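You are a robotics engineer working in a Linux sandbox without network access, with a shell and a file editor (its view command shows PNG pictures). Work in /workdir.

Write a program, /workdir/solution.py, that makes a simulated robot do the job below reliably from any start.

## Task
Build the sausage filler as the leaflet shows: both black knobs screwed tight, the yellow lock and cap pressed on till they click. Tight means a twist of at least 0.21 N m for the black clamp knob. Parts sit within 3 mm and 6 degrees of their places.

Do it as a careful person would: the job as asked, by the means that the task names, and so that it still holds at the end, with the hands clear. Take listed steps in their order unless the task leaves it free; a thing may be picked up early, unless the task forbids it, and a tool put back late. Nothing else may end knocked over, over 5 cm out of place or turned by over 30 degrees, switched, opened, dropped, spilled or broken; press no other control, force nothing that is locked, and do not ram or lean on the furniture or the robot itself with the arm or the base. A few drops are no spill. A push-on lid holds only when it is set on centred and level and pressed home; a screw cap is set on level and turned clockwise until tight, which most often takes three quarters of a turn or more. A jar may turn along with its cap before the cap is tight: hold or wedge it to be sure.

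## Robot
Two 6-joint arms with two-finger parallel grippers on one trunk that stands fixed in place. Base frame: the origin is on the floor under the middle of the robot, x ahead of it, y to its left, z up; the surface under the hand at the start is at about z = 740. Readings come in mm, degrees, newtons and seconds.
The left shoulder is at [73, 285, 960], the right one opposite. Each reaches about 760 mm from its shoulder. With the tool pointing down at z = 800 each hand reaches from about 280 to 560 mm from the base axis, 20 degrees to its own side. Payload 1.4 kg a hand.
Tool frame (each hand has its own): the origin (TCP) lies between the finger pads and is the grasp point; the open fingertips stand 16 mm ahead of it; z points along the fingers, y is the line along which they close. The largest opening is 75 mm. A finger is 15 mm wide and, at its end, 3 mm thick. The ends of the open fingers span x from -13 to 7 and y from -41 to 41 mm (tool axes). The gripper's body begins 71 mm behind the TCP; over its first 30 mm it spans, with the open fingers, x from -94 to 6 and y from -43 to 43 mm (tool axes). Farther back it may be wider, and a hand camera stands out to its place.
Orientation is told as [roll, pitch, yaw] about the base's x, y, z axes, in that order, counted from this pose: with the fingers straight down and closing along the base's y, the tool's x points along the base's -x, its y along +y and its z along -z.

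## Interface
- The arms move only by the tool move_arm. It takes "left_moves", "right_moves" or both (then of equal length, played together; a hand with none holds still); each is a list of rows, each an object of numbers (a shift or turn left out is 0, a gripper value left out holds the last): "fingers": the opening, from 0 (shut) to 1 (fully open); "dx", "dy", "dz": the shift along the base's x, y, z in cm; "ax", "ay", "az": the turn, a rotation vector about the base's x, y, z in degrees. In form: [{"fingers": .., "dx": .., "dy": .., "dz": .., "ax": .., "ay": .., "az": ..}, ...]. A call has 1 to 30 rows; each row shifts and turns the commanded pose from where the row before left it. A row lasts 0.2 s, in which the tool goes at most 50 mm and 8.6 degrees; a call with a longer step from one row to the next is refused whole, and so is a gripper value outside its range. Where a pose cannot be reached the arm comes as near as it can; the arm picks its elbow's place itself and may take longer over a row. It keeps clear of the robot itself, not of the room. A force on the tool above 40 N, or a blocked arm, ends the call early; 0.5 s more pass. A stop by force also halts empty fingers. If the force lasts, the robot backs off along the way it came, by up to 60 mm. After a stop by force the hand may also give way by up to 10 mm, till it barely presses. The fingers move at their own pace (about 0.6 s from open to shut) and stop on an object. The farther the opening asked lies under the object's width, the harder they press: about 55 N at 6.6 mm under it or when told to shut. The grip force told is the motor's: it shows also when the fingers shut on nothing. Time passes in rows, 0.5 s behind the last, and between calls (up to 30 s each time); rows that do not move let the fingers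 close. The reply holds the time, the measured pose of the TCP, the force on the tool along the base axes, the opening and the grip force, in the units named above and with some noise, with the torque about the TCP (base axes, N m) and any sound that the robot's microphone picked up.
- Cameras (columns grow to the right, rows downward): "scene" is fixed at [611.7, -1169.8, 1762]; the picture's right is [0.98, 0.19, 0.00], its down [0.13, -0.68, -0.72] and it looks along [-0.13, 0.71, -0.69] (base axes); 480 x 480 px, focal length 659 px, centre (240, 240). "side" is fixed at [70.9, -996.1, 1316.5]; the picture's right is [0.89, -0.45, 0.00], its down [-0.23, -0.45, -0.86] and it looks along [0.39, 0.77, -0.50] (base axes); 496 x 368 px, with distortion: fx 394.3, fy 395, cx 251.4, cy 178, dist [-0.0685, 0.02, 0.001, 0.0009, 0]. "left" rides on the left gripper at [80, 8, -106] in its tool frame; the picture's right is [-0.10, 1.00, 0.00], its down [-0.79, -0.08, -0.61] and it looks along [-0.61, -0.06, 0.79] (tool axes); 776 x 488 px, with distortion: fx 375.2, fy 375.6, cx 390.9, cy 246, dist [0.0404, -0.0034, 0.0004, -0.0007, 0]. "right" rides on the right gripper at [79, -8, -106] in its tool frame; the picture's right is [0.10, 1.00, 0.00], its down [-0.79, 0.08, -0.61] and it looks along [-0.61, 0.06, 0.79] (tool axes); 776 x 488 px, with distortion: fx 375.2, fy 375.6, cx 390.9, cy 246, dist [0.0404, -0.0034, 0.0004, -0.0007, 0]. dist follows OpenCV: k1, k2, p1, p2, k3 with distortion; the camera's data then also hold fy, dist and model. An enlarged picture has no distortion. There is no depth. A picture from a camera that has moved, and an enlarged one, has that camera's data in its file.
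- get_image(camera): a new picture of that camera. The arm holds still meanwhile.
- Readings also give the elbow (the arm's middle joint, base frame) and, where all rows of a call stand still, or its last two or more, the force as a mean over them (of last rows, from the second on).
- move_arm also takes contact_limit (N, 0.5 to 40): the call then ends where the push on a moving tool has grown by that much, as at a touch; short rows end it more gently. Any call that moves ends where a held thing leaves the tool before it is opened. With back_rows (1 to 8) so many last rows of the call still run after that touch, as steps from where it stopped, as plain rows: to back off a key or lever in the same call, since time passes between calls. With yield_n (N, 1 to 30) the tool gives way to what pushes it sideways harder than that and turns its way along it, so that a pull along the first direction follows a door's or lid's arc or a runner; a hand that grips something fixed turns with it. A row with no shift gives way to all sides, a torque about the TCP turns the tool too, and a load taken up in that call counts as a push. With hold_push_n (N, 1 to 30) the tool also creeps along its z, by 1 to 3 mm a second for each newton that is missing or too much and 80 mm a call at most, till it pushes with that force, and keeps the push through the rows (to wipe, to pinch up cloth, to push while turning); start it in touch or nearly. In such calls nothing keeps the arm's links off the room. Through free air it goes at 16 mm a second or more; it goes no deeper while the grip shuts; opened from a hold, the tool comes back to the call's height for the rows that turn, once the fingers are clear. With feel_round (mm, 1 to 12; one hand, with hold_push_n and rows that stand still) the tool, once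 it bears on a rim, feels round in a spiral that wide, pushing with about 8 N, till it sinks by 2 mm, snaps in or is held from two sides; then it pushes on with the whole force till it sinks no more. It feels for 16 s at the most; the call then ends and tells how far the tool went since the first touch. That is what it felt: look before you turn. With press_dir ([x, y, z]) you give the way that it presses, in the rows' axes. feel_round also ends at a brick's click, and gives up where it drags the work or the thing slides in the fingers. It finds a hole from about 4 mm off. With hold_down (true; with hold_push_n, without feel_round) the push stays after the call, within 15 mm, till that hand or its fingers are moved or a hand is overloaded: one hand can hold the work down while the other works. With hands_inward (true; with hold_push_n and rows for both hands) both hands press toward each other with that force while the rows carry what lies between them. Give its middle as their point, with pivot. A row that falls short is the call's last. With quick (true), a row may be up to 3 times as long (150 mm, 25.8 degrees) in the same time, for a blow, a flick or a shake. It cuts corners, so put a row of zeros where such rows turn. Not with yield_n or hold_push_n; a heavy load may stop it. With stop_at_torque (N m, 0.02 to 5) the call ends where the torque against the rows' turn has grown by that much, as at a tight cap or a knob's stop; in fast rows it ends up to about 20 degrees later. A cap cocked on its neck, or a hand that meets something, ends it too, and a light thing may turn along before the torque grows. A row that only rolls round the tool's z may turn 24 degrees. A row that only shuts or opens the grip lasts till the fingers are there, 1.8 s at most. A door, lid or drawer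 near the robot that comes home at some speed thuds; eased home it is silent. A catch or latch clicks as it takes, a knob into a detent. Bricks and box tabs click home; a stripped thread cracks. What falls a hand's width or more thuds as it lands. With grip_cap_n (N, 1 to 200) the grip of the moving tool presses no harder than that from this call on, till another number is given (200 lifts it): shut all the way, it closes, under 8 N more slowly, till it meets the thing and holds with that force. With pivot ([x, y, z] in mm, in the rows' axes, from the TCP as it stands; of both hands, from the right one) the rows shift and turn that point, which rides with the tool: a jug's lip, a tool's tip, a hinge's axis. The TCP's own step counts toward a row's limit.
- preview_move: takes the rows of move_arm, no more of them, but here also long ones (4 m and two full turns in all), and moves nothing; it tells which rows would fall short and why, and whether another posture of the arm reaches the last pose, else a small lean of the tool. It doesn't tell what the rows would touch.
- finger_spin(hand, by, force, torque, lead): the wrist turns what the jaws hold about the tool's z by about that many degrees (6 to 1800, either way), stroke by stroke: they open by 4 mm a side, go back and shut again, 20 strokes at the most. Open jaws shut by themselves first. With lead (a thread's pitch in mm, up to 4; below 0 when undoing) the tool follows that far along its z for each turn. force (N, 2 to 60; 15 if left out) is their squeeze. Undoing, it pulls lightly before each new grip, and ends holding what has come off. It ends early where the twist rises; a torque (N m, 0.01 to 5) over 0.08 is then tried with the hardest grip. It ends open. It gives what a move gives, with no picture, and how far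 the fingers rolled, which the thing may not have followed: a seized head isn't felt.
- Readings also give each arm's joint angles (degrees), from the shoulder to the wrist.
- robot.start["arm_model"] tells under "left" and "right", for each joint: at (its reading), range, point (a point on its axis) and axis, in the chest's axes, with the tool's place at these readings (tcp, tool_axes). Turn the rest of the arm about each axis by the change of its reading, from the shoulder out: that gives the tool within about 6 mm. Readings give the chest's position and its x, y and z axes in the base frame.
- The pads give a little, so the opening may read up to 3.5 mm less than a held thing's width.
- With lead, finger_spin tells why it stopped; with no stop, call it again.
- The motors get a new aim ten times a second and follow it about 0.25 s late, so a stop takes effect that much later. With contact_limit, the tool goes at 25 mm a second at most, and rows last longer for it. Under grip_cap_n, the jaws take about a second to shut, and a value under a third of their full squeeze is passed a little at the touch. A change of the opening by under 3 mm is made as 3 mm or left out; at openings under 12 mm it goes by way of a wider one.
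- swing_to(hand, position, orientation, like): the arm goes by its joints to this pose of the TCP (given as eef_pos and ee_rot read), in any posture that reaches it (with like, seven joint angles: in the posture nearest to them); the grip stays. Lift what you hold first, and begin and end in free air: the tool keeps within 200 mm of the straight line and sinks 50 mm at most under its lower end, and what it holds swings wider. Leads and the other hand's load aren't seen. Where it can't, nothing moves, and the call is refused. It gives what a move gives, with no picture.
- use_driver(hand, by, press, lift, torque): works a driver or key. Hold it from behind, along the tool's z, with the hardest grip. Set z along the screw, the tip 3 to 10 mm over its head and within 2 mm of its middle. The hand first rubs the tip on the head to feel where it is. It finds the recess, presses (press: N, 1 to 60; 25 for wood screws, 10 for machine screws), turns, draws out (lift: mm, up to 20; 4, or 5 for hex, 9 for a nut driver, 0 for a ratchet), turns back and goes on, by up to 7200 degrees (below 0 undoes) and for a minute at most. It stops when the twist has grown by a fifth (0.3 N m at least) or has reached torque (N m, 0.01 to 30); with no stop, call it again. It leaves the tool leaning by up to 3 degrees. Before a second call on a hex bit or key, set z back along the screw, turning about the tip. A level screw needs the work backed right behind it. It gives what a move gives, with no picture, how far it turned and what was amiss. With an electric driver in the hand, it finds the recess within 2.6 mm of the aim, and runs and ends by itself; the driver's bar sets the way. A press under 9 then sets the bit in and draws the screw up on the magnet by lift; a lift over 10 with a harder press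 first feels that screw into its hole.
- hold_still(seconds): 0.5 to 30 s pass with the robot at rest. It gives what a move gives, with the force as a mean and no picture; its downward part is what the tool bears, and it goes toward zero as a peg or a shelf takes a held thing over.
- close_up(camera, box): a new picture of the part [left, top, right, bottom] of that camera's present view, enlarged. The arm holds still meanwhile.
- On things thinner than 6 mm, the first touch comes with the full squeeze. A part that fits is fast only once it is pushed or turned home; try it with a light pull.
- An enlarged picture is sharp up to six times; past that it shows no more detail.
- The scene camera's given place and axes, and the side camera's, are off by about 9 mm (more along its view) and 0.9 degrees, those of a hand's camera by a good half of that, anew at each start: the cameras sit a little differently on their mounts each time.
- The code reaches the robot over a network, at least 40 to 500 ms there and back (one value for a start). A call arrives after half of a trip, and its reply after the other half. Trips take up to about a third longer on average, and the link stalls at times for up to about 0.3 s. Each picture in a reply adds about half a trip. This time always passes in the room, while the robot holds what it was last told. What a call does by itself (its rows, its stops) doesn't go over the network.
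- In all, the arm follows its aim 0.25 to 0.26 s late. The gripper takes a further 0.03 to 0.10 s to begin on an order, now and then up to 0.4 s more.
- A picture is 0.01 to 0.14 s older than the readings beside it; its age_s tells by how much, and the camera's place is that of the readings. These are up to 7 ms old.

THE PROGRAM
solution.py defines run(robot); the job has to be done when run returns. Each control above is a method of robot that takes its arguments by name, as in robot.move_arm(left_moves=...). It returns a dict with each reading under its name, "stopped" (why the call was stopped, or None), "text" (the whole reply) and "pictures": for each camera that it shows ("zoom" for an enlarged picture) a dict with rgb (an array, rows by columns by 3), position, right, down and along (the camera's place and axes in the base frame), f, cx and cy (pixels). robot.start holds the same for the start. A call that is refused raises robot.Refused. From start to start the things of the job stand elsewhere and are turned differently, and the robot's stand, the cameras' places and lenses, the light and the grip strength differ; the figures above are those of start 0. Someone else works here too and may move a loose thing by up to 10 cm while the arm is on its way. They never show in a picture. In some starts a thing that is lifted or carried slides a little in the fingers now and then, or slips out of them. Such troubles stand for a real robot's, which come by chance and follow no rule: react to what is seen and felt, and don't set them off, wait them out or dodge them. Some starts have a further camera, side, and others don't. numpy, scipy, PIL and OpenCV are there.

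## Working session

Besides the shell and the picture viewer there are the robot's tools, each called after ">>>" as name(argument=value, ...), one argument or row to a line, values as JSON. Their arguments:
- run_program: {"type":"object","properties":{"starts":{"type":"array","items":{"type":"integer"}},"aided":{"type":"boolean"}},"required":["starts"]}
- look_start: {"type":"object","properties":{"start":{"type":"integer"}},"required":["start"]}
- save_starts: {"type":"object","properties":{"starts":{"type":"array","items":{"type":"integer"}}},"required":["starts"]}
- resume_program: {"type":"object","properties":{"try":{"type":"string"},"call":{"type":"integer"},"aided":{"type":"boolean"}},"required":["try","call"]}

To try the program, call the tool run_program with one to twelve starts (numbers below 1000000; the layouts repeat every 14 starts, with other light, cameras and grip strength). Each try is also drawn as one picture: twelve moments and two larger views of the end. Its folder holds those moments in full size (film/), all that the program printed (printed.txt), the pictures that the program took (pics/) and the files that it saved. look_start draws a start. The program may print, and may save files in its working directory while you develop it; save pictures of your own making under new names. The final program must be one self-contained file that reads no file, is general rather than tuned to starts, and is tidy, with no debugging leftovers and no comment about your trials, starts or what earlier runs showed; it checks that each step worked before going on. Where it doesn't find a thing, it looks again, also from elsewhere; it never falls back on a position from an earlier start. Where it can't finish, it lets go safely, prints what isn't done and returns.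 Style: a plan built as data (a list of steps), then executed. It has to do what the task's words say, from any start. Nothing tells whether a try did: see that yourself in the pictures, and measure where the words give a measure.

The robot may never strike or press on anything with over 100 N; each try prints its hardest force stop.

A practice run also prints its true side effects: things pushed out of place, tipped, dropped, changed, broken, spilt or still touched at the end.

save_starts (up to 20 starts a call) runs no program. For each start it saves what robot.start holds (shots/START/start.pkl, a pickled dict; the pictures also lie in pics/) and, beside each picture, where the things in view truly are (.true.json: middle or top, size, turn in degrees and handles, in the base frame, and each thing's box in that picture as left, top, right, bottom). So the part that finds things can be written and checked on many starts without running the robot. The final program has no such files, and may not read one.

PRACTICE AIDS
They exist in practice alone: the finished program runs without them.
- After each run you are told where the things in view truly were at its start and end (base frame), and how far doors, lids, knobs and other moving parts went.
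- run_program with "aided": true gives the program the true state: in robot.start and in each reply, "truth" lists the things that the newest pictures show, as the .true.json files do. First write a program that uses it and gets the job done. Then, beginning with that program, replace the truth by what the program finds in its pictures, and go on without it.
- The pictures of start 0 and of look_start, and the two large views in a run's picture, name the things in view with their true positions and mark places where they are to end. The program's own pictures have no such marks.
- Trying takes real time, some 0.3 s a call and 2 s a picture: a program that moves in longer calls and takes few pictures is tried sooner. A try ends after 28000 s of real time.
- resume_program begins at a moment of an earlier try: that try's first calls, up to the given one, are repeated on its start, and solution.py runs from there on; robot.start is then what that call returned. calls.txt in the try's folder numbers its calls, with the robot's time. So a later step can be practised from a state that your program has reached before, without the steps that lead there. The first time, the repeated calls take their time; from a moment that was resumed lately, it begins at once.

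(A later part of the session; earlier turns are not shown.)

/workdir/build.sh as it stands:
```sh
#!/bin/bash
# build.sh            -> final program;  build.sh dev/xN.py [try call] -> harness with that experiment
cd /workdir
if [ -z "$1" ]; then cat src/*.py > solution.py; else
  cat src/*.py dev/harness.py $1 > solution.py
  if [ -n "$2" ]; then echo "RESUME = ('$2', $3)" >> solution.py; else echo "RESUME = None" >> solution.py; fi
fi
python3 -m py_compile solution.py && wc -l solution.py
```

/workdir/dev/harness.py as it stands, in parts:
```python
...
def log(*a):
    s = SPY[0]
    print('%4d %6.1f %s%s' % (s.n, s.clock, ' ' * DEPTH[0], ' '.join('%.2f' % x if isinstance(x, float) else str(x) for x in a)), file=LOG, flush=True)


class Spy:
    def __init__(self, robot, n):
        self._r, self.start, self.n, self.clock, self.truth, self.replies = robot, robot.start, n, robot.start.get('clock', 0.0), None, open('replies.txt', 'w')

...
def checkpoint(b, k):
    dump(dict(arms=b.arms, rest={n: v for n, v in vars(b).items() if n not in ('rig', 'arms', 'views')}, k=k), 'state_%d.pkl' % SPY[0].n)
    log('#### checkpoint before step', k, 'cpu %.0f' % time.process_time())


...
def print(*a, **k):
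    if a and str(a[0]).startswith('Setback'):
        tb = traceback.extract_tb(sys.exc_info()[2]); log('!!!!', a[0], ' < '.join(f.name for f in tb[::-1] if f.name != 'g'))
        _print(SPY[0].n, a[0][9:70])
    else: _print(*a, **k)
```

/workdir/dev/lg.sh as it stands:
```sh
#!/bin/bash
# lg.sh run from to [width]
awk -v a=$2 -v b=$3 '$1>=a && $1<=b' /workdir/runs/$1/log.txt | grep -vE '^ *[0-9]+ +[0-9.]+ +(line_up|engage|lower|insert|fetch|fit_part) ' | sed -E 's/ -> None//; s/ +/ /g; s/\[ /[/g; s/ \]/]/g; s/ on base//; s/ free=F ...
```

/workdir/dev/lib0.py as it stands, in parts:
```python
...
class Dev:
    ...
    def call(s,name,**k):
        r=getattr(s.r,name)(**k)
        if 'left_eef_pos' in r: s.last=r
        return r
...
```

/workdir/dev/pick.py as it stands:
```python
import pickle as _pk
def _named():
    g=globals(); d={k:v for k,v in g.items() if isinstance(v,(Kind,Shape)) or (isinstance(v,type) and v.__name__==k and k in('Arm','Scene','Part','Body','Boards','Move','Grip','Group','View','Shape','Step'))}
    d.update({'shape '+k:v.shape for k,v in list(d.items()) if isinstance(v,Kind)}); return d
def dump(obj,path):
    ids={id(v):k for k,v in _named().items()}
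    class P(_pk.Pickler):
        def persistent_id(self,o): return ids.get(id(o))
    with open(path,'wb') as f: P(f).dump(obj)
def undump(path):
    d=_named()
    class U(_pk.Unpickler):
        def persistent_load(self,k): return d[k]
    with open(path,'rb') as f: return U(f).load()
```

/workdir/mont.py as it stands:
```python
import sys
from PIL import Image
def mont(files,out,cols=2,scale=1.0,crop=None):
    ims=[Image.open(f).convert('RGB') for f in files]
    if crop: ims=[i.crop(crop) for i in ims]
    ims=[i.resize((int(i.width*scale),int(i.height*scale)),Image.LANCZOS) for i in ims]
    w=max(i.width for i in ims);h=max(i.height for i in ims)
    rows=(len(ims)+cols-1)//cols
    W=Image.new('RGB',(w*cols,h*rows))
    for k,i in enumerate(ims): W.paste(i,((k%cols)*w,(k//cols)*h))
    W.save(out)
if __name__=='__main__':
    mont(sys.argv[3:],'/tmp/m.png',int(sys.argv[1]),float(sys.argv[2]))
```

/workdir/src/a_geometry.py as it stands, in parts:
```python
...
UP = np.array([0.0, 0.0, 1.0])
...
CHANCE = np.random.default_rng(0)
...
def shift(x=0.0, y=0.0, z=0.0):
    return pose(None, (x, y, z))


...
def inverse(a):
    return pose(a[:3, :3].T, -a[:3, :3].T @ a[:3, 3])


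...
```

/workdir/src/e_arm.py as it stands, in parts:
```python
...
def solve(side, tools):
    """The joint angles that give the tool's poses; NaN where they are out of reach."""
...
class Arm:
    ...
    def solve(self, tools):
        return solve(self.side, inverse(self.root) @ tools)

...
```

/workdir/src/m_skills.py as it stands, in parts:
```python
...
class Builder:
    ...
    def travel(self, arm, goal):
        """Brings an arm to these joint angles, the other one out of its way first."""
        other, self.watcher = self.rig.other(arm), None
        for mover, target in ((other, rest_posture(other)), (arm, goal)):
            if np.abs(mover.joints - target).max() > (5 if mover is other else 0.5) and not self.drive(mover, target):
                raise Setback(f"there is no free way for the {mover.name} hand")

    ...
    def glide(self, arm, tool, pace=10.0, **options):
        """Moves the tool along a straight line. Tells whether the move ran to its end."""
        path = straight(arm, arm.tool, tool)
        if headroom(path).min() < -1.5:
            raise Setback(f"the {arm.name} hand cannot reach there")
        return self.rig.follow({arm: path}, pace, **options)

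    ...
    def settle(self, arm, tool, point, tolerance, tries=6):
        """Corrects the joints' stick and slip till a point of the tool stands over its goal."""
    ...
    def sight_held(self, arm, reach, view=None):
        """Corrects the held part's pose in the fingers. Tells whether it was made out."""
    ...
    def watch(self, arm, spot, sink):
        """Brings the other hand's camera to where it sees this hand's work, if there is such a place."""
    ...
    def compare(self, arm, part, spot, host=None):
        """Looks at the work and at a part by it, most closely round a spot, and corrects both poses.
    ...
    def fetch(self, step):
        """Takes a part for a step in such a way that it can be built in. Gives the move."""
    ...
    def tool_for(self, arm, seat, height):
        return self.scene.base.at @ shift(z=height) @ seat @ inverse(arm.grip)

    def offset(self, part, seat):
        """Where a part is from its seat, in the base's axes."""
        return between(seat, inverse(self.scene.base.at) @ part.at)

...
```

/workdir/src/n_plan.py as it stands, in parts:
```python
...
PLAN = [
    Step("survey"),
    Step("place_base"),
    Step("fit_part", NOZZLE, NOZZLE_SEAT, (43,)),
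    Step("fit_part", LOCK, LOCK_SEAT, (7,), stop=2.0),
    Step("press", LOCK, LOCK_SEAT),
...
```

```bash
cd /workdir && sed -i "s/^        self._r, self.start, self.n, self.clock/        self.Refused = robot.Refused\n        self._r, self.start, self.n, self.clock/" dev/harness.py; for s in 13 3 7 8 10 11; do echo == $s; grep -E "Setback:" runs/031_start$s/log.txt | head -2; done; bash dev/lg.sh 031_start13 55 232 170 | grep -vE "^ ?[0-9]+ [0-9.]+ (drive|sight |let_go)" | head -120
```

```text
== 13
<run_path>.Setback: the red bridge is not where it was laid
        print(f"Setback: {setback}.")
== 3
<run_path>.Setback: the nozzle cannot be moved
        print(f"Setback: {setback}.")
== 7
<run_path>.Setback: the barrel is not where it was
        print(f"Setback: {setback}.")
== 8
<run_path>.Setback: the nozzle does not go in
        print(f"Setback: {setback}.")
== 10
<run_path>.Setback: the nozzle does not go in
        print(f"Setback: {setback}.")
== 11
<run_path>.Setback: the yellow lock cannot be moved
        print(f"Setback: {setback}.")
 55 114.9 #### checkpoint before step 1 cpu 46
 55 114.9 do place_base None
 55 114.9 place_base place_base None
 55 114.9 park black knob .
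 55 114.9 take black knob Move(right tilt 10->10 cost 1.2)
 59 153.9 glide right [380.6 -74 774.3] -> True miss [0.7 1 0.3 0.1 0 -0.1] F [0 -1 3]
 61 155.9 settle right [381 -73.9 773.5] [0 0 0] 2.00 2 miss [-0.4 -0.6 -0.1 -0.4 0.4 -0] F [0 -1 2]
 62 158.2 glide right [381 -73.9 757.5] 6 -> True miss [0.2 0.2 -0.3 -0.1 0.2 0.1] F [1 -1 3]
 62 158.2 settle right [381 -73.9 757.5] [0 0 0] 2.20 3 miss [0.2 0.2 -0.3 -0.1 0.2 0.1] F [1 -1 3]
 65 162.5 sight_held right 6 -> True sup 0.95/81 open 28.7 err [1 1.7 1] tilt 0.3
 65 162.5 =take -> True opening 28.7
 65 162.5 lay_down Move(right tilt 10->10 cost 1.2)
 67 169.6 glide right [353.1 -209.4 757.3] 6 -> True miss [0.9 0.5 0.3 0 -0.1 0.1] F [-0 2 5]
 68 171 glide right [352.2 -209.8 756.9] -> True miss [0 0 0 0 0 -0] F [0 1 6]
 71 174.8 park washer .
 71 174.8 take washer Move(right tilt 10->10 cost 1.5)
 75 182.4 glide right [442.1 -117.2 772] -> True miss [0.9 0.9 0.1 -0.2 -0 -0.1] F [-0 -2 3]
 77 184.4 settle right [442.5 -116.9 771.1] [0 0 0] 2.00 2 miss [0.8 -0.1 0.5 -0.3 0.1 0] F [-1 -1 3]
 78 186.7 glide right [442.5 -116.9 755.1] 6 -> True miss [0.5 0.2 -1 -0 0.1 -0] F [0 -1 6]
 78 186.7 settle right [442.5 -116.9 755.1] [0 0 0] 2.20 3 miss [0.5 0.2 -1 -0 0.1 -0] F [0 -1 6]
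 81 190.5 sight_held right 6 -> True sup 0.95/80 open 21.8 err [1.4 0.2 -0.8] tilt 0.4
 81 190.5 =take -> True opening 21.8
 81 190.5 lay_down Move(right tilt 10->10 cost 1.5)
 83 200.8 glide right [510 -275.9 756] 6 -> True miss [-0.9 -0.4 -0.6 0.1 0.2 0.1] F [0 -1 3]
 84 202.3 glide right [510.9 -275.5 756.7] -> True miss [0.1 -0.1 0.2 0 0 -0] F [-1 -0 3]
 87 206.2 pull left  Draw(rod=np.float64(1.0), poses=array([[[-0.1, -1 , 0 
 91 221.9 glide left [548.6 4.9 828.1] 8 -> True miss [-1.3 1.3 -1.8 0 0.2 0.3] F [-7 4 2]
 92 224.5 ! move_arm {'grip_cap_n': 15} 
 93 227.9 ! move_arm {} stopped in row 12 (left hand): the held thing left the tool; the commanded pose is now the measured one
 94 229.4 glide left [431.2 -44.8 795.5] -> True miss [0 -0 0.1 -0 -0 -0] F [-1 0 -0]
 95 230.5 ! move_arm {'grip_cap_n': 200} 
 96 233.6 glide left [401.9 -15 799.8] 8 -> True miss [0.2 -0.5 1.5 -0.2 -0.1 0.1] F [3 -5 -4]
 99 240.5 overlook left base err [3.2 -1.9 0 0 0 0.2]
 99 240.5 =pull base err [3.2 -1.9 0 0 0 0.2]
 99 240.5 pull left  Draw(rod=np.float64(1.0), poses=array([[[-0.2, -1 , 0 
 101 252.5 glide left [525.6 4.6 828.1] 8 -> True miss [-1.1 0.1 -1 0.4 0.1 -0] F [-6 2 3]
 102 255.2 ! move_arm {'grip_cap_n': 15} 
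 103 258.7 ! move_arm {} stopped in row 12 (left hand): the held thing left the tool; the commanded pose is now the measured one
 104 260.2 glide left [407.3 -49 801.7] -> True miss [-0.4 -0.5 0.1 -0 -0 -0] F [0 -1 -1]
 105 261.3 ! move_arm {'grip_cap_n': 200} 
 106 264.5 glide left [379.2 -17.9 805.2] 8 -> True miss [-0.1 -0.7 0.7 -0.1 -0 -0.1] F [2 -4 -4]
 109 271.4 overlook left base err [2.9 -1 0 0 0 -0.3]
 109 271.4 =pull base err [2.9 -1 0 0 0 -0.3]
 109 271.4 pull left  Draw(rod=np.float64(1.0), poses=array([[[-0.4, -0.9, 
 111 283.5 glide left [500.2 4.1 828.1] 8 -> True miss [-0.2 -0.6 0.8 0.1 0.1 -0.2] F [-4 3 3]
 112 286 ! move_arm {'grip_cap_n': 15} 
 113 290.3 MOVED sausage filler base [535.0, -63.0, 841] [513.0, -63.0, 841]
 113 290.3 ! move_arm {} stopped in row 16 (left hand): the held thing left the tool; the commanded pose is now the measured one
 114 291.8 glide left [367.1 -69 810.8] -> True miss [-0 -0 0.1 -0 0 -0.1] F [-0 -0 -0]
 115 292.9 ! move_arm {'grip_cap_n': 200} 
 116 296 glide left [341.3 -36 813.3] 8 -> True miss [0.4 0.6 0.9 0.2 0.2 -0.2] F [3 -5 -4]
 119 303.1 overlook left base err [3.3 -1.6 0 0 0 0.1]
 119 303.1 =pull base err [3.3 -1.6 0 0 0 0.1]
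 119 303.1 pull left  Draw(rod=np.float64(1.0), poses=array([[[-0.6, -0.8, 0 
 121 315 glide left [463.8 -6.3 828.1] 8 -> True miss [-0.6 0.2 -0.9 0.2 -0.2 -0.1] F [-6 2 3]
 122 317.7 ! move_arm {'grip_cap_n': 15} 
 123 323.6 MOVED sausage filler base [513.0, -63.0, 841] [436.0, -72.0, 841]
 124 325.3 glide left [353.1 -63.2 822.9] -> True miss [-4.5 -5.2 1 -0.4 -0 -1.2] F [4 -4 0]
 125 326.4 ! move_arm {'grip_cap_n': 200} 
 126 329.5 glide left [328.3 -28.1 822.2] 8 -> True miss [1.1 -0.7 2 -0.2 0.1 -0.3] F [3 -3 -4]
 129 336.9 overlook left base err [2.5 -2.6 0 0 0 -0.5]
 129 336.9 =pull base err [2.5 -2.6 0 0 0 -0.5]
 129 336.9 #### checkpoint before step 2 cpu 69
 129 336.9 do fit_part nozzle
 129 336.9 take nozzle Move(left tilt 19->12 cost 4.7)
 133 346.8 glide left [359.6 220 777.1] -> True miss [1.5 -0.7 -0.3 -0.2 -0.4 0] F [-1 -1 3]
 134 346.8 settle left [359.8 219.8 776.9] [0 0 0] 2.00 2 miss [1.3 -0.3 -0.8 -0.1 -0.4 -0.1] F [-1 -1 3]
 135 349.7 glide left [359.8 219.8 760.9] 6 -> True miss [0.9 -0.8 0.5 -0.3 -0.2 -0.2] F [1 0 2]
 135 349.7 settle left [359.8 219.8 760.9] [0 0 0] 2.20 3 miss [0.9 -0.8 0.5 -0.3 -0.2 -0.2] F [1 0 2]
 138 353.5 sight_held left 6 -> True sup 0.91/82 open 19.5 err [0 1.8 0.1] tilt 97.6
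 138 353.5 =take -> True opening 19.5
 141 365.9 sight_held left 8 -> True sup 0.93/81 open 19.5 err [0.5 -1.4 -0.2] tilt 90.0
 143 375.5 watch left [0 -56.5 77] 57 right
 145 375.5 sight_held left 4 <<run_path>.View object at 0x7f851c906b50> -> True sup 0.92/78 open 19.5 err [0.3 -1.4 0.3] tilt 90.1
 147 375.5 compare left nozzle [0 -56.5 77] -> True sup 0.83/1193 0.82/374 true [-4 -99.5 93] relerr [0.6 0.7 0.5] base [0.4 -0.9 0 -0.3] tilt 90.0/0 yaw -0.4/-1
 148 380.5 glide left [451.2 -0.8 826.8] 4 -> True miss [0.3 0.4 -0 0 -0.2 0.2] F [8 -6 -1]
 150 380.5 sight_held left 4 <<run_path>.View object at 0x7f851c906350> -> True sup 0.82/78 open 19.5 err [0.7 -0.7 0] tilt 90.2
 152 380.5 compare left nozzle [0 -56.5 77] None -> True sup 0.82/1115 0.76/373 true [0.3 -100.7 82] relerr [0.8 0.3 -0] base [1 -0.7 0.3 -0.3] tilt 90.2/0 yaw -0.2/-1
 155 387.9 settle left [451.7 -0.4 824.7] [20.5 -0.1 9.5] 0.70 miss [0.3 -0.6 0.2 0.2 -0.2 -0.2] F [-2 1 2]
 156 390.6 glide left [451.6 -0.5 815.2] 2 -> True miss [-0 0.1 -0.7 0.2 -0.2 -0.2] F [-1 1 3]
 156 390.6 =engage -> [0 -56.5 34] offset [-0.1 0.2 36.7 0.2 -0.2 0.2]
 157 394 glide left [451.6 -0.6 779.2] 5 force=[0 0 0] -> True miss [0.2 0.3 -1.4 0.2 -0.2 -0.2] F [0 0 3]
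 157 394 =lower offset [0 0.4 1.4 0.2 -0.2 0.2]
 158 395.5 glide left [451.5 -0.9 780.5] -> True miss [0.5 -0.7 1.6 -0.1 0 0] F [0 -0 2]
 164 399 compare left nozzle [0 -56.5 124] -> True sup 0.87/1074 0.81/265 true [0.5 -101.7 33] relerr [-0 -0.2 0] base [0.4 -0.9 0.2 -0.4] tilt 91.7/1 yaw 0.3/0
 164 399 #### checkpoint before step 3 cpu 77
 164 399 do fit_part yellow lock
 164 399 park yellow lock  [447.2 -19.8 802.2] 21
 164 399 take yellow lock Move(left tilt 10->10 cost 3.2 rough)
 170 422.1 glide left [552.1 411.8 773.3] -> True miss [1.5 0.8 2.8 0.1 -0.1 0.1] F [-6 -1 2]
 172 424.2 settle left [552.2 411.7 772.9] [0 0 0] 2.00 2 miss [1.7 -0.4 0.2 -0.3 -0.3 0] F [-13 -2 2]
 173 426.5 glide left [552.2 411.7 756.9] 6 -> True miss [3.1 0.7 -1.1 0.1 -0.8 0.2] F [-5 -1 4]
 176 431.2 settle left [552.2 411.7 756.9] [0 0 0] 2.20 3 miss [2.7 0.5 -1 0 -0.7 -0.2] F [2 0 6]
 179 434.9 sight_held left 6 -> True sup 0.92/81 open 26 err [0.4 2.5 0.9] tilt 90.1
 179 434.9 =take -> True opening 26.0
 179 434.9 lay_down Move(left tilt 10->10 cost 3.2 rough)
 182 447.8 glide left [401 549.4 756.5] 6 -> True miss [0.1 -1.7 -2.1 -0.3 0.1 -0.4] F [-0 1 5]
 183 449.3 glide left [400.9 551.1 758.6] -> True miss [0 0 0 0 -0 0] F [-1 1 5]
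 186 453.6 take yellow lock Move(left tilt 42->48 cost 6.5)
 190 464 glide left [388.5 550.7 774] -> True miss [-0.2 0.6 0.1 -0.1 0 0.2] F [-3 -4 3]
 192 466.1 settle left [387.9 550.4 774.4] [0 0 0] 2.00 2 miss [-1 0.6 0.9 -0 0.2 0.1] F [-3 -5 3]
 193 468.4 glide left [387.9 550.4 758.4] 6 -> True miss [1.2 1.5 -0 -0.1 -0.1 0.3] F [-1 -2 6]
 193 468.4 settle left [387.9 550.4 758.4] [0 0 0] 2.20 3 miss [1.2 1.5 -0 -0.1 -0.1 0.3] F [-1 -2 6]
 196 472.7 sight_held left 6 -> True sup 1.00/67 open 39.5 err [-1.1 4.2 1.5] tilt 89.9
 196 472.7 =take -> True opening 39.5
 199 482.6 sight_held left 8 -> True sup 0.99/67 open 39.3 err [0.9 -1 2] tilt 1.1
 200 490 watch left [0 -58.9 66.6] 21 right
 202 490 sight_held left 4 <<run_path>.View object at 0x7f851c907150> -> True sup 0.99/67 open 39.3 err [0.8 -1.6 2.1] tilt 1.5
 204 490 compare left yellow lock [0 -58.9 66.6] -> True sup 0.81/1412 0.87/376 true [2.3 -58.6 86] relerr [-0.2 -0.3 1.2] base [1.4 -1.3 -0 -0.3] tilt 1.7/2 yaw 179.7/17
 205 495.8 glide left [449.3 -8.9 832.6] 4 -> True miss [0 0.8 -1.9 0.1 0.1 0] F [-0 -0 3]
 207 495.8 sight_held left 4 <<run_path>.View object at 0x7f851c906cd0> -> True sup 0.99/65 open 39.3 err [0.4 -1.4 1.2] tilt 0.5
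 209 495.8 compare left yellow lock [0 -58.9 66.6] None -> True sup 0.83/1392 0.86/351 true [0.1 -58 80] relerr [0.2 -0.3 0.4] base [1.6 -1.5 -0.2 -0.2] tilt 0.3/0 yaw -1
 212 503.2 settle left [449.6 -8.9 830.2] [-8.6 0.1 22.8] 0.70 miss [-0.3 -0.1 -0.3 0.5 0.9 0.5] F [0 0 2]
 213 505.7 glide left [449.6 -9 822.7] 2 -> True miss [0.5 -0.2 0.1 -0 0.1 0.1] F [-5 1 4]
 213 505.7 =engage -> [0 -58.9 59.6] offset [0.5 -0.1 1.9 -0 0.1 -0.1]
 214 507.2 glide left [449.3 -8.8 822.7] 5 force=[0 0 0] -> True miss [0.4 -0 0.1 -0 0.1 0.1] F [-3 1 4]
 214 507.2 =lower offset [0.6 -0 1.9 -0 0.1 -0.1]
 215 508.7 glide left [449 -8.8 822.6] -> True miss [-0 0.1 -0 0.1 -0 0.1] F [-3 1 3]
 221 512.6 compare left yellow lock [0 -58.9 79.5] -> True sup 0.83/1389 0.86/372 true [-0.7 -59.1 68] relerr [0.4 0.3 0.4] base [1.4 -1.3 0.4 -0.3] tilt 0.1/0 yaw -179.4
 221 512.6 #### checkpoint before step 4 cpu 88
```

```bash
cd /workdir && for s in 3 7 8 10 11; do echo == $s; bash dev/lg.sh 031_start$s 55 400 150 | grep -E "left the tool|MOVED|=pull|^[0-9 .]+ pull|grip_cap_n': 15|stopped" | cut -c1-130; done; grep -E "^(92|93|94|122|123) " -A14 runs/031_start13/replies.txt | grep -E "^[0-9]+ move|left_(eef|force|gripper|grasp)" | cut -c1-120
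```

```text
== 3
 58 142.6 pull right  Draw(rod=np.float64(-1.0), poses=array([[[-0.3, 1 , 
 62 187 ! move_arm {'grip_cap_n': 15} 
 69 205.9 =pull base err [1.1 -1.5 0 0 0 0]
 69 205.9 pull right  Draw(rod=np.float64(1.0), poses=array([[[-0.3, 1 , 
 72 222.8 ! move_arm {'grip_cap_n': 15} 
 79 240.1 =pull base err [1.5 -2.3 0 0 0 -0.8]
 79 240.1 pull right  Draw(rod=np.float64(-1.0), poses=array([[[-0.2, 1 , 
 82 255.8 ! move_arm {'grip_cap_n': 15} 
 89 273.2 =pull base err [2 -2.7 0 0 0 0]
 89 273.2 pull right  Draw(rod=np.float64(-1.0), poses=array([[[-0.2, 1 , 
 92 289.5 ! move_arm {'grip_cap_n': 15} 
 99 307.8 =pull base err [1.5 -1 0 0 0 -0]
== 7
 58 165.8 ! move_arm {'grip_cap_n': 15} 
 59 169.8 MOVED sausage filler base [472.0, -152.0, 841] [435.0, -163.0, 841]
 65 183.2 =pull base err [3.9 -0.9 0 0 0 0.1]
== 8
 88 219.8 pull right  Draw(rod=np.float64(-1.0), poses=array([[[-0.4, -0.9, 0.
 92 237.2 ! move_arm {'grip_cap_n': 15} 
 93 241.8 MOVED sausage filler base [532.0, -52.0, 841] [510.0, -58.0, 841]
 93 241.8 ! move_arm {} stopped in row 17 (right hand): the held thing left the tool; the commanded pose is now the measured one
 99 254.3 =pull base err [3.2 -1.1 0 0 0 0.1]
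 99 254.3 pull left  Draw(rod=np.float64(-1.0), poses=array([[[-0.2, -1 , 0.
 104 278.4 ! move_arm {'grip_cap_n': 15} 
 105 282.4 ! move_arm {} stopped in row 14 (left hand): the held thing left the tool; the commanded pose is now the measured one
 111 295.1 =pull base err [2.9 -1.7 0 0 0 -0]
 111 295.1 pull left  Draw(rod=np.float64(-1.0), poses=array([[[-0 , -1 , 0.
 114 310.1 ! move_arm {'grip_cap_n': 15} 
 115 314.6 MOVED sausage filler base [497.0, -64.0, 841] [467.0, -75.0, 841]
 115 314.6 ! move_arm {} stopped in row 17 (left hand): the held thing left the tool; the commanded pose is now the measured one
 121 327.6 =pull base err [3.8 -1.2 0 0 0 -0.3]
 121 327.6 pull left  Draw(rod=np.float64(-1.0), poses=array([[[0.3, -0.9, 0.
 124 342.5 ! move_arm {'grip_cap_n': 15} 
 125 346.4 MOVED sausage filler base [467.0, -75.0, 841] [448.0, -79.0, 841]
 125 346.4 ! move_arm {} stopped in row 14 (left hand): the held thing left the tool; the commanded pose is now the measured one
 131 359.7 =pull base err [3.8 -0 0 0 0 0.4]
== 10
 86 242.4 pull left  Draw(rod=np.float64(1.0), poses=array([[[0 , -1 , 0 
 91 260.8 ! move_arm {'grip_cap_n': 15} 
 92 265 MOVED sausage filler base [514.0, -11.0, 841] [496.0, -1.0, 841]
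 92 265 ! move_arm {} stopped in row 14 (left hand): the held thing left the tool; the commanded pose is now the measured one
 98 279.3 =pull base err [2.5 0.6 0 0 0 -0.2]
 98 279.3 pull left  Draw(rod=np.float64(1.0), poses=array([[[-0.2, -1 , 0 
 101 296.6 ! move_arm {'grip_cap_n': 15} 
 102 300.3 ! move_arm {} stopped in row 11 (left hand): the held thing left the tool; the commanded pose is now the measured one
 108 314.6 =pull base err [0.7 -0.3 0 0 0 0.3]
 108 314.6 pull left  Draw(rod=np.float64(1.0), poses=array([[[-0.3, -0.9, 0 
 111 331.5 ! move_arm {'grip_cap_n': 15} 
 112 335.1 ! move_arm {} stopped in row 11 (left hand): the held thing left the tool; the commanded pose is now the measured one
 118 350 =pull base err [0.5 -0.4 0 0 0 -0.6]
 136 395.3 pull left  Draw(rod=np.float64(1.0), poses=array([[[-0.4, -0.9, 0 
 140 413.8 ! move_arm {'grip_cap_n': 15} 
 141 420.4 MOVED sausage filler base [472.0, 8.0, 841] [384.0, -1.0, 841]
 147 435.3 =pull base err [1 0.1 0 0 0 0.1]
== 11
 57 139.9 pull right  Draw(rod=np.float64(-1.0), poses=array([[[0 , 1 , 
 61 185.9 ! move_arm {'grip_cap_n': 15} 
 68 204.3 =pull base err [2.2 -4 0 0 0 -0.3]
 68 204.3 pull right  Draw(rod=np.float64(1.0), poses=array([[[-0.1, 1 , 
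 71 219.3 ! move_arm {'grip_cap_n': 15} 
 72 222.4 MOVED sausage filler base [422.0, -228.0, 841] [407.0, -227.0, 841]
 78 237.4 =pull base err [1.4 -3.2 0 0 0 0.1]
 118 333.6 ! move_arm {} stopped in row 11 (right hand): the force on the tool passed its limit at 42 N (the readings are from aft
92 move_arm {'grip_cap_n': 15} clock: 224.5
left_eef_pos: [547.6, 2.1, 833.5]
left_force: [-5.3, 2.7, 2.5]
left_gripper_width: 7.8
left_grasp_force: 13.5
93 move_arm {} clock: 227.9
left_eef_pos: [427.5, -48.7, 800.6]
left_force: [-0.1, -0.6, 0.2]
left_gripper_width: 0.0
left_grasp_force: 16.6
94 move_arm {} clock: 229.4
left_eef_pos: [427.5, -48.7, 800.5]
left_force: [-0.7, 0.1, -0.5]
left_gripper_width: 0.0
left_grasp_force: 16.6
122 move_arm {'grip_cap_n': 15} clock: 317.7
left_eef_pos: [462.6, -8.4, 831.5]
left_force: [-3.6, 2.8, 2.3]
left_gripper_width: 7.8
left_grasp_force: 20.2
123 move_arm {} clock: 323.6
left_eef_pos: [349.6, -66.5, 828.9]
left_force: [15.2, 2.1, -0.7]
left_gripper_width: 7.8
left_grasp_force: 21.2
```

```bash
cd /workdir && bash dev/lg.sh 031_start8 131 175 190 | grep -vE "^ ?[0-9]+ [0-9.]+ (drive|let_go)" | head -36; echo; bash dev/lg.sh 031_start10 160 190 190 | grep -vE "^ ?[0-9]+ [0-9.]+ (drive|let_go)" | head -24; ls runs/031_start8/ov | head -30 | tr '\n' ' '
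```

```text
 131 359.7 overlook left base err [3.8 -0 0 0 0 0.4]
 131 359.7 =pull base err [3.8 -0 0 0 0 0.4]
 131 359.7 #### checkpoint before step 2 cpu 72
 131 359.7 do fit_part nozzle
 131 359.7 take nozzle Move(right tilt 3->10 cost 3.1)
 135 371.2 sight right nozzle  16 -> True sup 0.90/129 err [-0.6 -3.4 0] est [-311.6 -7.9 13] true [-306.5 -12.2 13] tilt 96.6/7 yaw 27.6/27.0
 136 374 glide right [290.6 -332.7 777.8] -> True miss [-0.5 -0.5 4.4 -0.7 0.2 -0.1] F [-1 1 3]
 137 374 sight right nozzle  5 -> True sup 0.79/252 err [-0.7 -3.7 -0.1] est [-312 -7.9 12.9] true [-306.5 -12.2 13] tilt 96.6/7 yaw 27.6/27.0
 139 378 settle right [290.6 -333 777.8] [0 0 0] 2.00 2 miss [-2.9 -0.7 2.9 -0.6 0.3 0.1] F [-0 0 -3]
 140 380.4 glide right [290.6 -333 761.8] 6 -> True miss [-3.5 -0.5 2.5 -0.3 0.5 -0.2] F [0 0 3]
 143 385.1 settle right [290.6 -333 761.8] [0 0 0] 2.20 3 miss [-3.1 0.5 1.3 -0.3 0.5 0.1] F [-0 1 -4]
 146 389.2 sight_held right 6 -> True sup 0.92/80 open 19.2 err [-0 -2.5 0] tilt 96.4
 146 389.2 =take -> True opening 19.2
 148 396.1 sight_held right 8 -> True sup 0.90/82 open 19.2 err [1.2 -2 0.1] tilt 90.0
 150 406 watch right [0 -56.5 77] 57 left
 152 406 sight_held right 4 <<run_path>.View object at 0x7f087a77ccd0> -> True sup 0.87/78 open 19.2 err [1 -1.8 -0.5] tilt 89.7
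 154 406 compare right nozzle [0 -56.5 77] -> True sup 0.88/922 0.79/397 true [5 -103.7 93] relerr [-0.2 0.4 -0.4] base [1.5 -2.1 -0.4 0.1] tilt 89.7/0 yaw 0.9/1
 155 411.8 glide right [515.3 -118.6 827.2] 4 -> True miss [-5.2 1.9 -2.2 -0.2 1 -0.1] F [5 4 -1]
 157 411.8 sight_held right 4 <<run_path>.View object at 0x7f087a77cbd0> -> True sup 0.88/79 open 19.2 err [2.1 -3.9 -0.4] tilt 89.3
 159 411.8 compare right nozzle [0 -56.5 77] None -> True sup 0.88/921 0.77/398 true [2.4 -105.2 85] relerr [-0.3 -0.2 -0.1] base [2.4 -3.2 -0.6 -0.1] tilt 89.3/1 yaw 0.3/0
 165 424.4 settle right [516.1 -120.2 824.4] [25 0.1 1.1] 0.70 miss [0.4 -1.2 -0.5 -0.3 -0.1 -0.3] F [10 4 -0]
 166 427.4 glide right [516.1 -120.2 814.9] 2 -> True miss [-0.2 -1.5 -7.2 -0.5 0.1 -0.1] F [7 3 8]
 167 432.2 rub right [516.1 -120.2 814.9] miss [-0.2 -1.6 -6.6 -0.6 0.2 -0.1] F [10 2 5]
 168 434.5 glide right [516.1 -120.2 825.9] 3 -> True miss [-2.8 -2.4 -3.5 -0.7 0.5 0.2] F [-12 -5 -0]
 170 434.5 sight_held right 4 <<run_path>.View object at 0x7f086a8ba0d0> -> True sup 0.89/79 open 19.2 err [1.6 -2.5 0.2] tilt 90.1
 172 434.5 compare right nozzle [0 -56.5 77] None -> True sup 0.88/907 0.78/399 true [2.8 -103.8 84] relerr [-0 -0.1 0.3] base [1.8 -2.5 -0.5 0] tilt 90.1/1 yaw -0.2/0

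 161 477.6 glide left [333.1 565.6 756.8] 6 -> True miss [0.9 -0.6 -4.7 -0 0.1 -0.2] F [-1 -0 5]
 162 479.4 glide left [332.2 566.2 761.6] -> True miss [-0.1 0.2 -0.1 -0.2 -0.2 0.2] F [1 1 4]
 165 483.7 sight left yellow lock  16 -> True sup 0.82/118 err [-3.5 2.5 3] est [186.5 -543.4 9] true [182.3 -541.8 6] tilt 90.0/90 yaw -50.6/-50.0
 165 483.7 take nozzle Move(left tilt 43->37 cost 6.7)
 169 494.7 sight left nozzle  16 -> True sup 0.82/129 err [0.4 3.1 2.8] est [-257.1 -158.4 15.8] true [-258.2 -155.9 13] tilt 96.6/7 yaw -143.9/-144.0
 170 498.1 glide left [677.3 75.3 779.3] -> True miss [2 -1.8 5.6 -0.2 -0.7 0.1] F [-5 1 2]
 171 498.1 sight left nozzle  5 -> True sup 0.73/281 err [0.5 3.3 2.9] est [-257.2 -158.6 15.9] true [-258.2 -155.9 13] tilt 96.6/7 yaw -144.1/-144.0
 173 503 settle left [677.4 75.5 779.4] [0 0 0] 2.00 2 miss [0.1 0.9 -1.2 -0.3 0.4 -0.2] F [-10 4 2]
 174 505.6 glide left [677.4 75.5 763.4] 6 -> True miss [-0.9 1 -1.3 0.1 0.2 0.2] F [-15 5 3]
 174 505.6 settle left [677.4 75.5 763.4] [0 0 0] 2.20 3 miss [-0.9 1 -1.3 0.1 0.2 0.2] F [-15 5 3]
 177 509.9 sight_held left 6 -> True sup 0.75/93 open 18.9 err [1.5 2.2 2.6] tilt 97.9
 177 509.9 =take -> True opening 18.9
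 179 517.4 sight_held left 8 -> True sup 0.84/90 open 18.9 err [-0.9 -1.1 -0.6] tilt 89.9
 181 527.5 watch left [0 -56.5 77] 57 right
 183 527.5 sight_held left 4 <<run_path>.View object at 0x7f2c075851d0> -> True sup 0.78/91 open 18.9 err [-0.5 -1.5 -0.4] tilt 89.9
 185 527.5 compare left nozzle [0 -56.5 77] -> True sup 0.83/1241 0.79/406 true [-0.5 -102 91] relerr [-0.4 0.4 -0.2] base [-1.2 -0.6 0.2 -0.3] tilt 89.3/1 yaw 0.4/0
 186 534.7 glide left [401.1 79.6 830.7] 4 -> True miss [0 -0.3 0.7 -0.3 -0 -0.2] F [-0 -0 3]
 188 534.7 sight_held left 4 <<run_path>.View object at 0x7f2bf1b92750> -> True sup 0.76/91 open 18.9 err [0.7 -0.1 0.4] tilt 90.2
 190 534.7 compare left nozzle [0 -56.5 77] None -> True sup 0.83/1163 0.79/401 true [1.2 -100.6 81] relerr [-0.6 0 0.4] base [-0.1 0.7 0.4 -0.2] tilt 89.9/1 yaw 0.0/0
0058_sight.jpg 0060_sight.jpg 0064_held.jpg 0071_sight.jpg 0075_sight.jpg 0077_sight.jpg 0082_held.jpg 0088_sight.jpg 0135_sight.jpg 0137_sight.jpg 0146_held.jpg 0148_held.jpg 0152_held.jpg 0154_cmp.jpg 0157_held.jpg 0159_cmp.jpg 0170_held.jpg 0172_cmp.jpg 0183_held.jpg 0185_cmp.jpg 0196_held.jpg 0198_cmp.jpg 0209_held.jpg 0211_cmp.jpg 0222_held.jpg 0224_cmp.jpg 0235_held.jpg 0237_cmp.jpg 0248_held.jpg 0250_cmp.jpg 
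```

```bash
cd /workdir && for s in 8 10; do bash dev/lg.sh 031_start$s 159 300 190 | grep -E "settle|glide.* 2 ->|compare" | sed -E 's/compare.*true/true/; s/base \[.*tilt/tilt/; s/(settle|glide) (right|left) \[[^]]*\]/\1/' | cut -c1-110 | tail -18; echo; done; grep -E "drive" runs/031_start8/log.txt | sed -n '/^ 14[0-9]/p' | cut -c1-140;  grep -E "drive" runs/031_start10/log.txt | sed -n '/^ 17[0-9]/p' | cut -c1-140; python3 mont.py 2 0.55 runs/031_start8/ov/0172_cmp.jpg runs/031_start10/ov/0190_cmp.jpg
```

```text
 211 500.5 true [4 -102 85] relerr [-0.8 -0.1 -0.4] tilt 90.3/1 yaw 0.1/0
 217 513.8 settle [25 -0.1 0.7] 0.70 miss [0.4 -1.2 -1.4 -0.3 -0.3 0] F [6 4 -1]
 218 516.8 glide 2 -> True miss [-1.5 -0.1 -7.7 -0.6 0.2 0.1] F [1 2 5]
 224 524 true [4.5 -102.8 83] relerr [-0.8 0.4 0] tilt 90.2/1 yaw 0.2/0
 230 536.6 settle [24.9 -0.1 0.6] 0.70 miss [-2.7 0.1 -3.6 -0.4 0.3 -0.1] F [-12 -4 -0]
 231 539.8 glide 2 -> True miss [-3.2 -1.6 -7.7 -0.6 0.5 -0] F [9 2 8]
 237 547.2 true [3.2 -102.5 82] relerr [-0.5 0.5 0.1] tilt 90.3/1 yaw 0.2/0
 243 560 settle [24.9 -0.1 0.4] 0.70 miss [-3.8 -2.9 -5 -0.9 1.1 -0.4] F [4 2 -3]
 244 563.3 glide 2 -> True miss [-1.9 -2.9 -7.1 -0.7 0.6 -0] F [-0 -1 6]
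 250 570.6 true [6.4 -104.1 85] relerr [-0.5 0.5 0.1] tilt 90.3/2 yaw 0.1/0
 256 582.8 settle [24.9 -0.1 0.2] 0.70 miss [0.8 -0.8 -0.3 -0.4 -0.1 -0.1] F [4 1 -2]
 257 585.5 glide 2 -> True miss [0.6 -0.9 -7.3 -0.4 0.1 -0.1] F [-0 -0 6]
 263 592.1 true [3.2 -102.5 81] relerr [-0.7 0.4 -0.4] tilt 90.5/1 yaw -0.2/0
 269 604.6 settle [24.8 -0.2 0.1] 0.70 miss [1.4 -1.1 0.2 -0.4 -0.3 -0.1] F [2 0 -3]
 270 607.3 glide 2 -> True miss [0.5 -1.6 -7.2 -0.5 -0 -0.3] F [3 1 6]
 276 614.5 true [2.3 -103 83] relerr [-0.3 0.4 0.2] tilt 90.4/1 yaw 0.1/0
 277 619.1 settle [24.8 -0.2 0] 0.70 miss [-0.5 -0 1 -0.5 -0.1 0.2] F [-5 -3 1]
 278 621.8 glide 2 -> True miss [-2.4 -1 -8 -0.7 0.5 0.2] F [3 -0 7]

 238 635.5 true [-2 -100.3 84] relerr [0.2 -0.5 -0.9] tilt 92.5/2 yaw -0.1/0
 242 647.9 settle [-23.1 0.7 19.5] 0.70 miss [-0.3 0.3 0 -0.4 0.1 -0.2] F [-2 2 1]
 243 651 glide 2 -> True miss [-2.7 0.8 -8.1 0.2 0.5 0.2] F [0 -1 9]
 249 658.8 true [0.4 -101.8 79] relerr [0.3 -0.2 0.1] tilt 94.9/5 yaw -0.9/-1
 255 675.5 settle [-23.5 0.1 18.3] 0.70 miss [-1 -0.4 -0.8 -0.7 0.2 -0.3] F [-4 3 0]
 256 678.8 glide 2 -> True miss [-1.7 -0.2 -7.3 -0.2 0.6 0] F [0 -1 9]
 262 686.4 true [-0.8 -101 79] relerr [-0.2 0.2 0.2] tilt 93.4/3 yaw -0.7/-1
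 264 695.3 settle [-23.6 0.1 17.5] 0.70 miss [0.2 0.5 -0.1 -0.4 0.2 -0] F [-6 5 -1]
 265 698.5 glide 2 -> True miss [-0.7 -0.1 -7.5 -0.3 0.2 -0.1] F [-1 -1 9]
 271 706.1 true [-0.8 -101 80] relerr [0.3 0.4 0.6] tilt 90.8/1 yaw -0.2/0
 274 715.9 settle [-23.7 0.1 17.1] 0.70 miss [0.5 -0.1 -0.1 0 -0.1 -0.2] F [-6 4 1]
 275 719.1 glide 2 -> True miss [-0.8 0.7 -8.2 0.1 0.2 -0] F [-0 -1 9]
 281 726 true [-0.1 -99.8 81] relerr [0.2 0.2 0.3] tilt 90.4/1 yaw -0.1/0
 285 737.2 settle [-23.7 0.1 17.1] 0.70 miss [-0.4 -0 0.5 -0.4 -0 0.3] F [-5 3 0]
 286 740.4 glide 2 -> True miss [-2.2 0.9 -7.7 0.1 0.5 0] F [0 -2 8]
 292 748 true [0.2 -100.8 80] relerr [-0.2 0.1 0.5] tilt 90.4/1 yaw -0.1/0
 295 757.2 settle [-23.7 0.1 16.9] 0.70 miss [0.3 0.4 -0.5 0.4 -0 0.1] F [-4 4 -0]
 296 760.3 glide 2 -> True miss [-1.2 1.3 -8.2 0.5 0.4 -0.2] F [1 0 9]

 147  396.1    drive right [20.9 59.  48.9 64.9 96.9 48.7] -> True q [21. 59. 50. 64. 97. 48.] F [-11.  -6.  -2.]
 178  517.4    drive left [ 25.7  22.5 115.3  21.5  59.9 -78. ] -> True q [ 26.  23. 115.  22.  60. -78.] F [ 6. -1. -2.]
```

View /tmp/m.png

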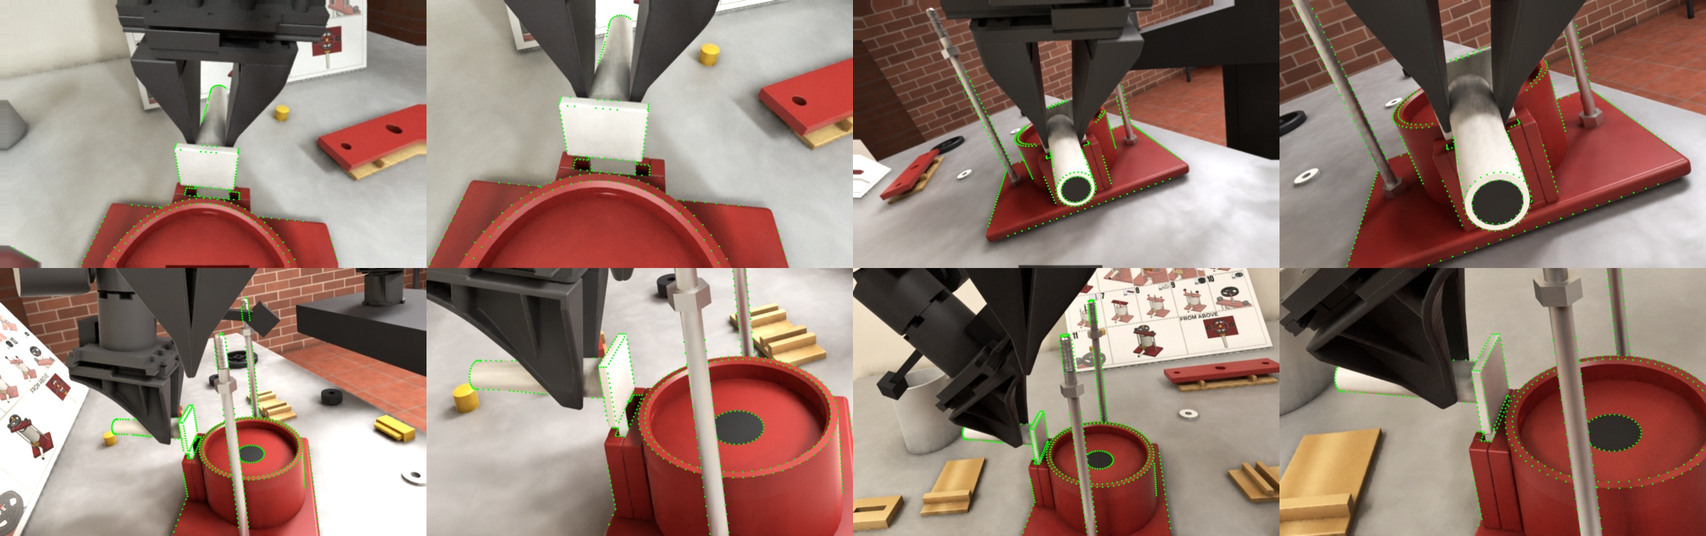

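```bash
cd /workdir && python3 - <<'E'
import numpy as np
np.set_printoptions(precision=2,suppress=True,linewidth=200)
L=np.loadtxt('runs/031_start8/lag.txt')
for r in L[(L[:,0]>=155)&(L[:,0]<=250)&(L[:,1]==-1)][:34]:
    q,lag,push,drv,pred,mv=r[3:9],r[9:15],r[15:21],r[21:27],r[27:33],r[33:39]
    print(int(r[0]),'q',q[:4],'want',mv[:5],'lag',(lag-push)[:5],'pred',pred[:4])
E
```

```text
155 q [20.99 56.96 53.67 61.69] want [-0.24 -1.13  4.56 -3.25 -0.07] lag [ 0.02 -2.4   0.89  0.56  1.26] pred [-0.17 -2.54  0.69 -0.14]
160 q [21.32 57.84 53.64 61.63] want [ 0.13  0.16  0.86 -0.1  -0.11] lag [ 0.51  0.14  1.68 -0.08  0.25] pred [ 0.56  0.76  0.79 -0.04]
161 q [21.32 57.6  53.86 61.43] want [-0.05 -0.65  0.9  -0.03  0.99] lag [ 0.46 -2.98  1.77  0.1   1.59] pred [ 0.23 -2.48  1.09  0.52]
162 q [21.3  57.18 54.34 61.72] want [-0.05 -0.5   0.68  0.18  0.41] lag [ 0.44 -2.8   1.46  1.01  1.54] pred [ 0.23 -2.71  1.25  1.1 ]
163 q [21.3  57.15 54.38 61.71] want [0.   0.   0.   0.03 0.37] lag [ 0.43 -2.76  1.41  1.05  1.54] pred [ 0.23 -1.15  0.26  0.5 ]
164 q [21.3  57.14 54.37 61.73] want [0.   0.   0.   0.01 0.38] lag [ 0.43 -2.76  1.43  1.04  1.55] pred [ 0.23 -1.15  0.26  0.5 ]
165 q [21.31 57.11 54.41 61.73] want [0.   0.   0.   0.01 0.38] lag [ 0.43 -2.72  1.38  1.06  1.55] pred [ 0.23 -1.15  0.26  0.5 ]
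173 q [21.32 56.68 55.22 60.79] want [ 0.25 -0.22  1.48 -0.73  0.7 ] lag [ 0.71 -2.61  1.15  0.35  1.64] pred [ 0.54 -2.74  1.32 -0.07]
174 q [21.37 56.43 55.75 61.29] want [ 0.    0.    0.    0.33 -0.01] lag [ 0.66 -2.37  0.61  0.9   1.35] pred [ 0.26 -1.12  0.22  1.06]
175 q [21.39 57.18 53.66 61.51] want [ 0.12  0.37 -0.71 -0.04  0.45] lag [0.7  0.21 0.53 0.63 1.53] pred [ 0.6   0.45 -0.82  0.47]
176 q [21.43 56.93 54.75 61.15] want [ 0.1  -0.27  1.39 -0.26  0.36] lag [ 0.69 -2.83  1.58  0.02  1.5 ] pred [ 0.63 -2.7   1.29 -0.04]
177 q [21.45 56.59 55.36 61.04] want [0.   0.   0.   0.34 0.18] lag [ 0.67 -2.49  0.97  1.46  1.36] pred [ 0.29 -1.22  0.5   0.99]
178 q [21.47 56.56 55.38 61.05] want [ 0.    0.    0.   -0.01  0.25] lag [ 0.65 -2.47  0.95  1.24  1.42] pred [ 0.29 -1.22  0.5   0.53]
186 q [21.57 56.27 55.85 60.38] want [ 0.04 -0.24  1.76 -1.41  0.48] lag [ 0.66 -2.39  0.93  0.49  1.56] pred [ 0.29 -2.75  1.4  -0.01]
187 q [21.55 56.25 55.88 60.78] want [0.   0.   0.   0.19 0.42] lag [ 0.67 -2.37  0.9   0.86  1.65] pred [ 0.29 -1.15  0.41  1.06]
188 q [21.55 56.28 55.68 60.87] want [ 0.    0.    0.   -0.23  0.41] lag [ 0.67 -2.41  1.1  -0.37  1.66] pred [ 0.29 -1.15  0.41 -0.  ]
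189 q [21.57 56.68 54.66 60.55] want [-0.01  0.34 -0.29  0.    0.49] lag [ 0.64  0.42  0.27 -0.03  1.55] pred [ 0.29  0.33 -0.42  0.4 ]
190 q [21.56 56.6  55.72 60.84] want [-0.02  0.09  0.72  0.34  0.37] lag [0.62 0.54 0.91 1.04 1.52] pred [0.29 0.37 1.24 0.96]
191 q [21.57 56.7  55.77 60.47] want [ 0.    0.    0.   -0.26  0.32] lag [ 0.61  0.44  0.86 -0.1   1.55] pred [ 0.29 -1.09  0.42 -0.15]
199 q [21.57 56.13 56.7  59.57] want [ 0.08  0.13  0.41 -0.61  0.55] lag [0.65 0.7  0.47 0.71 1.57] pred [ 0.65  0.43  1.11 -0.14]
200 q [21.55 56.39 56.51 59.76] want [0.   0.   0.   0.28 0.36] lag [0.67 0.45 0.66 1.09 1.57] pred [ 0.29 -1.04  0.29  1.  ]
201 q [21.56 56.4  56.49 59.77] want [0.   0.   0.   0.14 0.32] lag [0.66 0.43 0.68 1.17 1.5 ] pred [ 0.29 -1.04  0.29  1.04]
202 q [21.56 56.38 56.55 59.73] want [0.   0.   0.   0.15 0.35] lag [0.66 0.46 0.61 1.28 1.53] pred [ 0.29 -1.04  0.29  1.09]
203 q [21.56 56.38 56.55 59.73] want [0.   0.   0.   0.13 0.37] lag [0.66 0.46 0.61 1.24 1.54] pred [ 0.29 -1.04  0.29  1.11]
204 q [21.57 56.39 56.53 59.74] want [0.   0.   0.   0.13 0.37] lag [0.64 0.44 0.64 1.24 1.54] pred [ 0.29 -1.04  0.29  1.13]
212 q [21.58 56.11 55.62 59.92] want [ 0.09 -0.3   1.73 -1.17  0.79] lag [ 0.68 -2.67  1.82 -0.07  1.7 ] pred [ 0.65 -2.6   0.89 -0.08]
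213 q [21.56 56.02 56.09 59.81] want [ 0.03 -0.06  0.93  0.01  0.52] lag [ 0.73 -2.64  1.58  0.04  1.73] pred [ 0.29 -1.05  1.12  0.54]
214 q [21.65 55.86 56.73 60.25] want [0.05 0.03 0.47 0.12 0.56] lag [ 0.7  -2.44  1.09  0.84  1.75] pred [ 0.29 -1.05  1.26  1.14]
215 q [21.7  56.67 55.23 60.44] want [-0.03  0.19 -0.17 -0.3   0.57] lag [ 0.62  0.05  1.03 -0.6   1.64] pred [ 0.29  0.53 -0.25 -0.07]
216 q [21.38 56.3  55.83 59.69] want [-0.08 -0.54  1.32 -0.53  0.47] lag [-0.16 -2.9   1.93 -0.09  1.55] pred [-0.07 -2.65  1.21 -0.33]
217 q [21.35 56.23 55.91 60.58] want [-0.03 -0.25  0.72  0.23  0.37] lag [-0.16 -2.94  2.    0.38  1.58] pred [ 0.27 -2.76  1.35  1.01]
225 q [21.69 55.55 57.02 59.08] want [ 0.04 -0.34  1.41 -0.66  0.7 ] lag [ 0.69 -2.79  1.71  0.04  1.81] pred [ 0.27 -2.82  1.43 -0.27]
226 q [21.69 55.5  57.23 59.25] want [-0.03  0.03  0.29  0.32  0.63] lag [ 0.65 -2.71  1.56  0.9   1.8 ] pred [ 0.27 -1.25  1.47  0.74]
227 q [21.66 55.58 57.32 59.34] want [-0.04  0.08  0.09  0.17  0.62] lag [0.64 0.46 1.5  0.89 1.84] pred [0.27 0.32 1.5  0.81]
```

```bash
cd /workdir && cat > dev/x7.py <<'E'
def experiment(b, first):
    step = PLAN[first]; move = b.fetch(step); arm = move.arm
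    seat = shift(z=-step.release) @ inverse(b.scene.base.at) @ move.goal; entry = step.entries[0]; spot = seat[:3, 3] + entry * UP
    b.travel(arm, arm.solve(b.tool_for(arm, seat, entry + 14))); b.sight_held(arm, 8); b.watch(arm, spot, entry + 14)
    b.compare(arm, arm.held, spot); checkpoint(b, first)
    for push, wide in ((4, 4), (4, 3), (8, 4), (2, 4), (4, 5), (4, 4)):
        b.settle(arm, b.tool_for(arm, shift(*CHANCE.normal(0, 1.2, 2)) @ seat, entry + 3), arm.grip[:3, 3], 1.5, 2)
        log('before', b.offset(arm.held, seat), 'aim-read', arm.aim - arm.reading)
        t0 = SPY[0].clock
        b.rig.call('move_arm', [arm], **{arm.name + '_moves': [{}] * 2}, hold_push_n=push, feel_round=wide, press_dir=[0, 0, -1])
        log('after %.1f s' % (SPY[0].clock - t0), b.offset(arm.held, seat), arm.force)
        r0 = arm.reading.copy(); b.rig.call('move_arm', [arm], **{arm.name + '_moves': [{}] * 4})
        log('still', arm.reading - r0, arm.force)
        arm.aim = arm.reading.copy(); arm.push *= 0
        b.compare(arm, arm.held, spot)
        b.glide(arm, shift(z=entry + 8 - b.offset(arm.held, seat)[2]) @ arm.tool, 4, free=False)
        b.sight_held(arm, 6)
E
./build.sh dev/x7.py 031_start10 147
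```

```text
2673 solution.py
```

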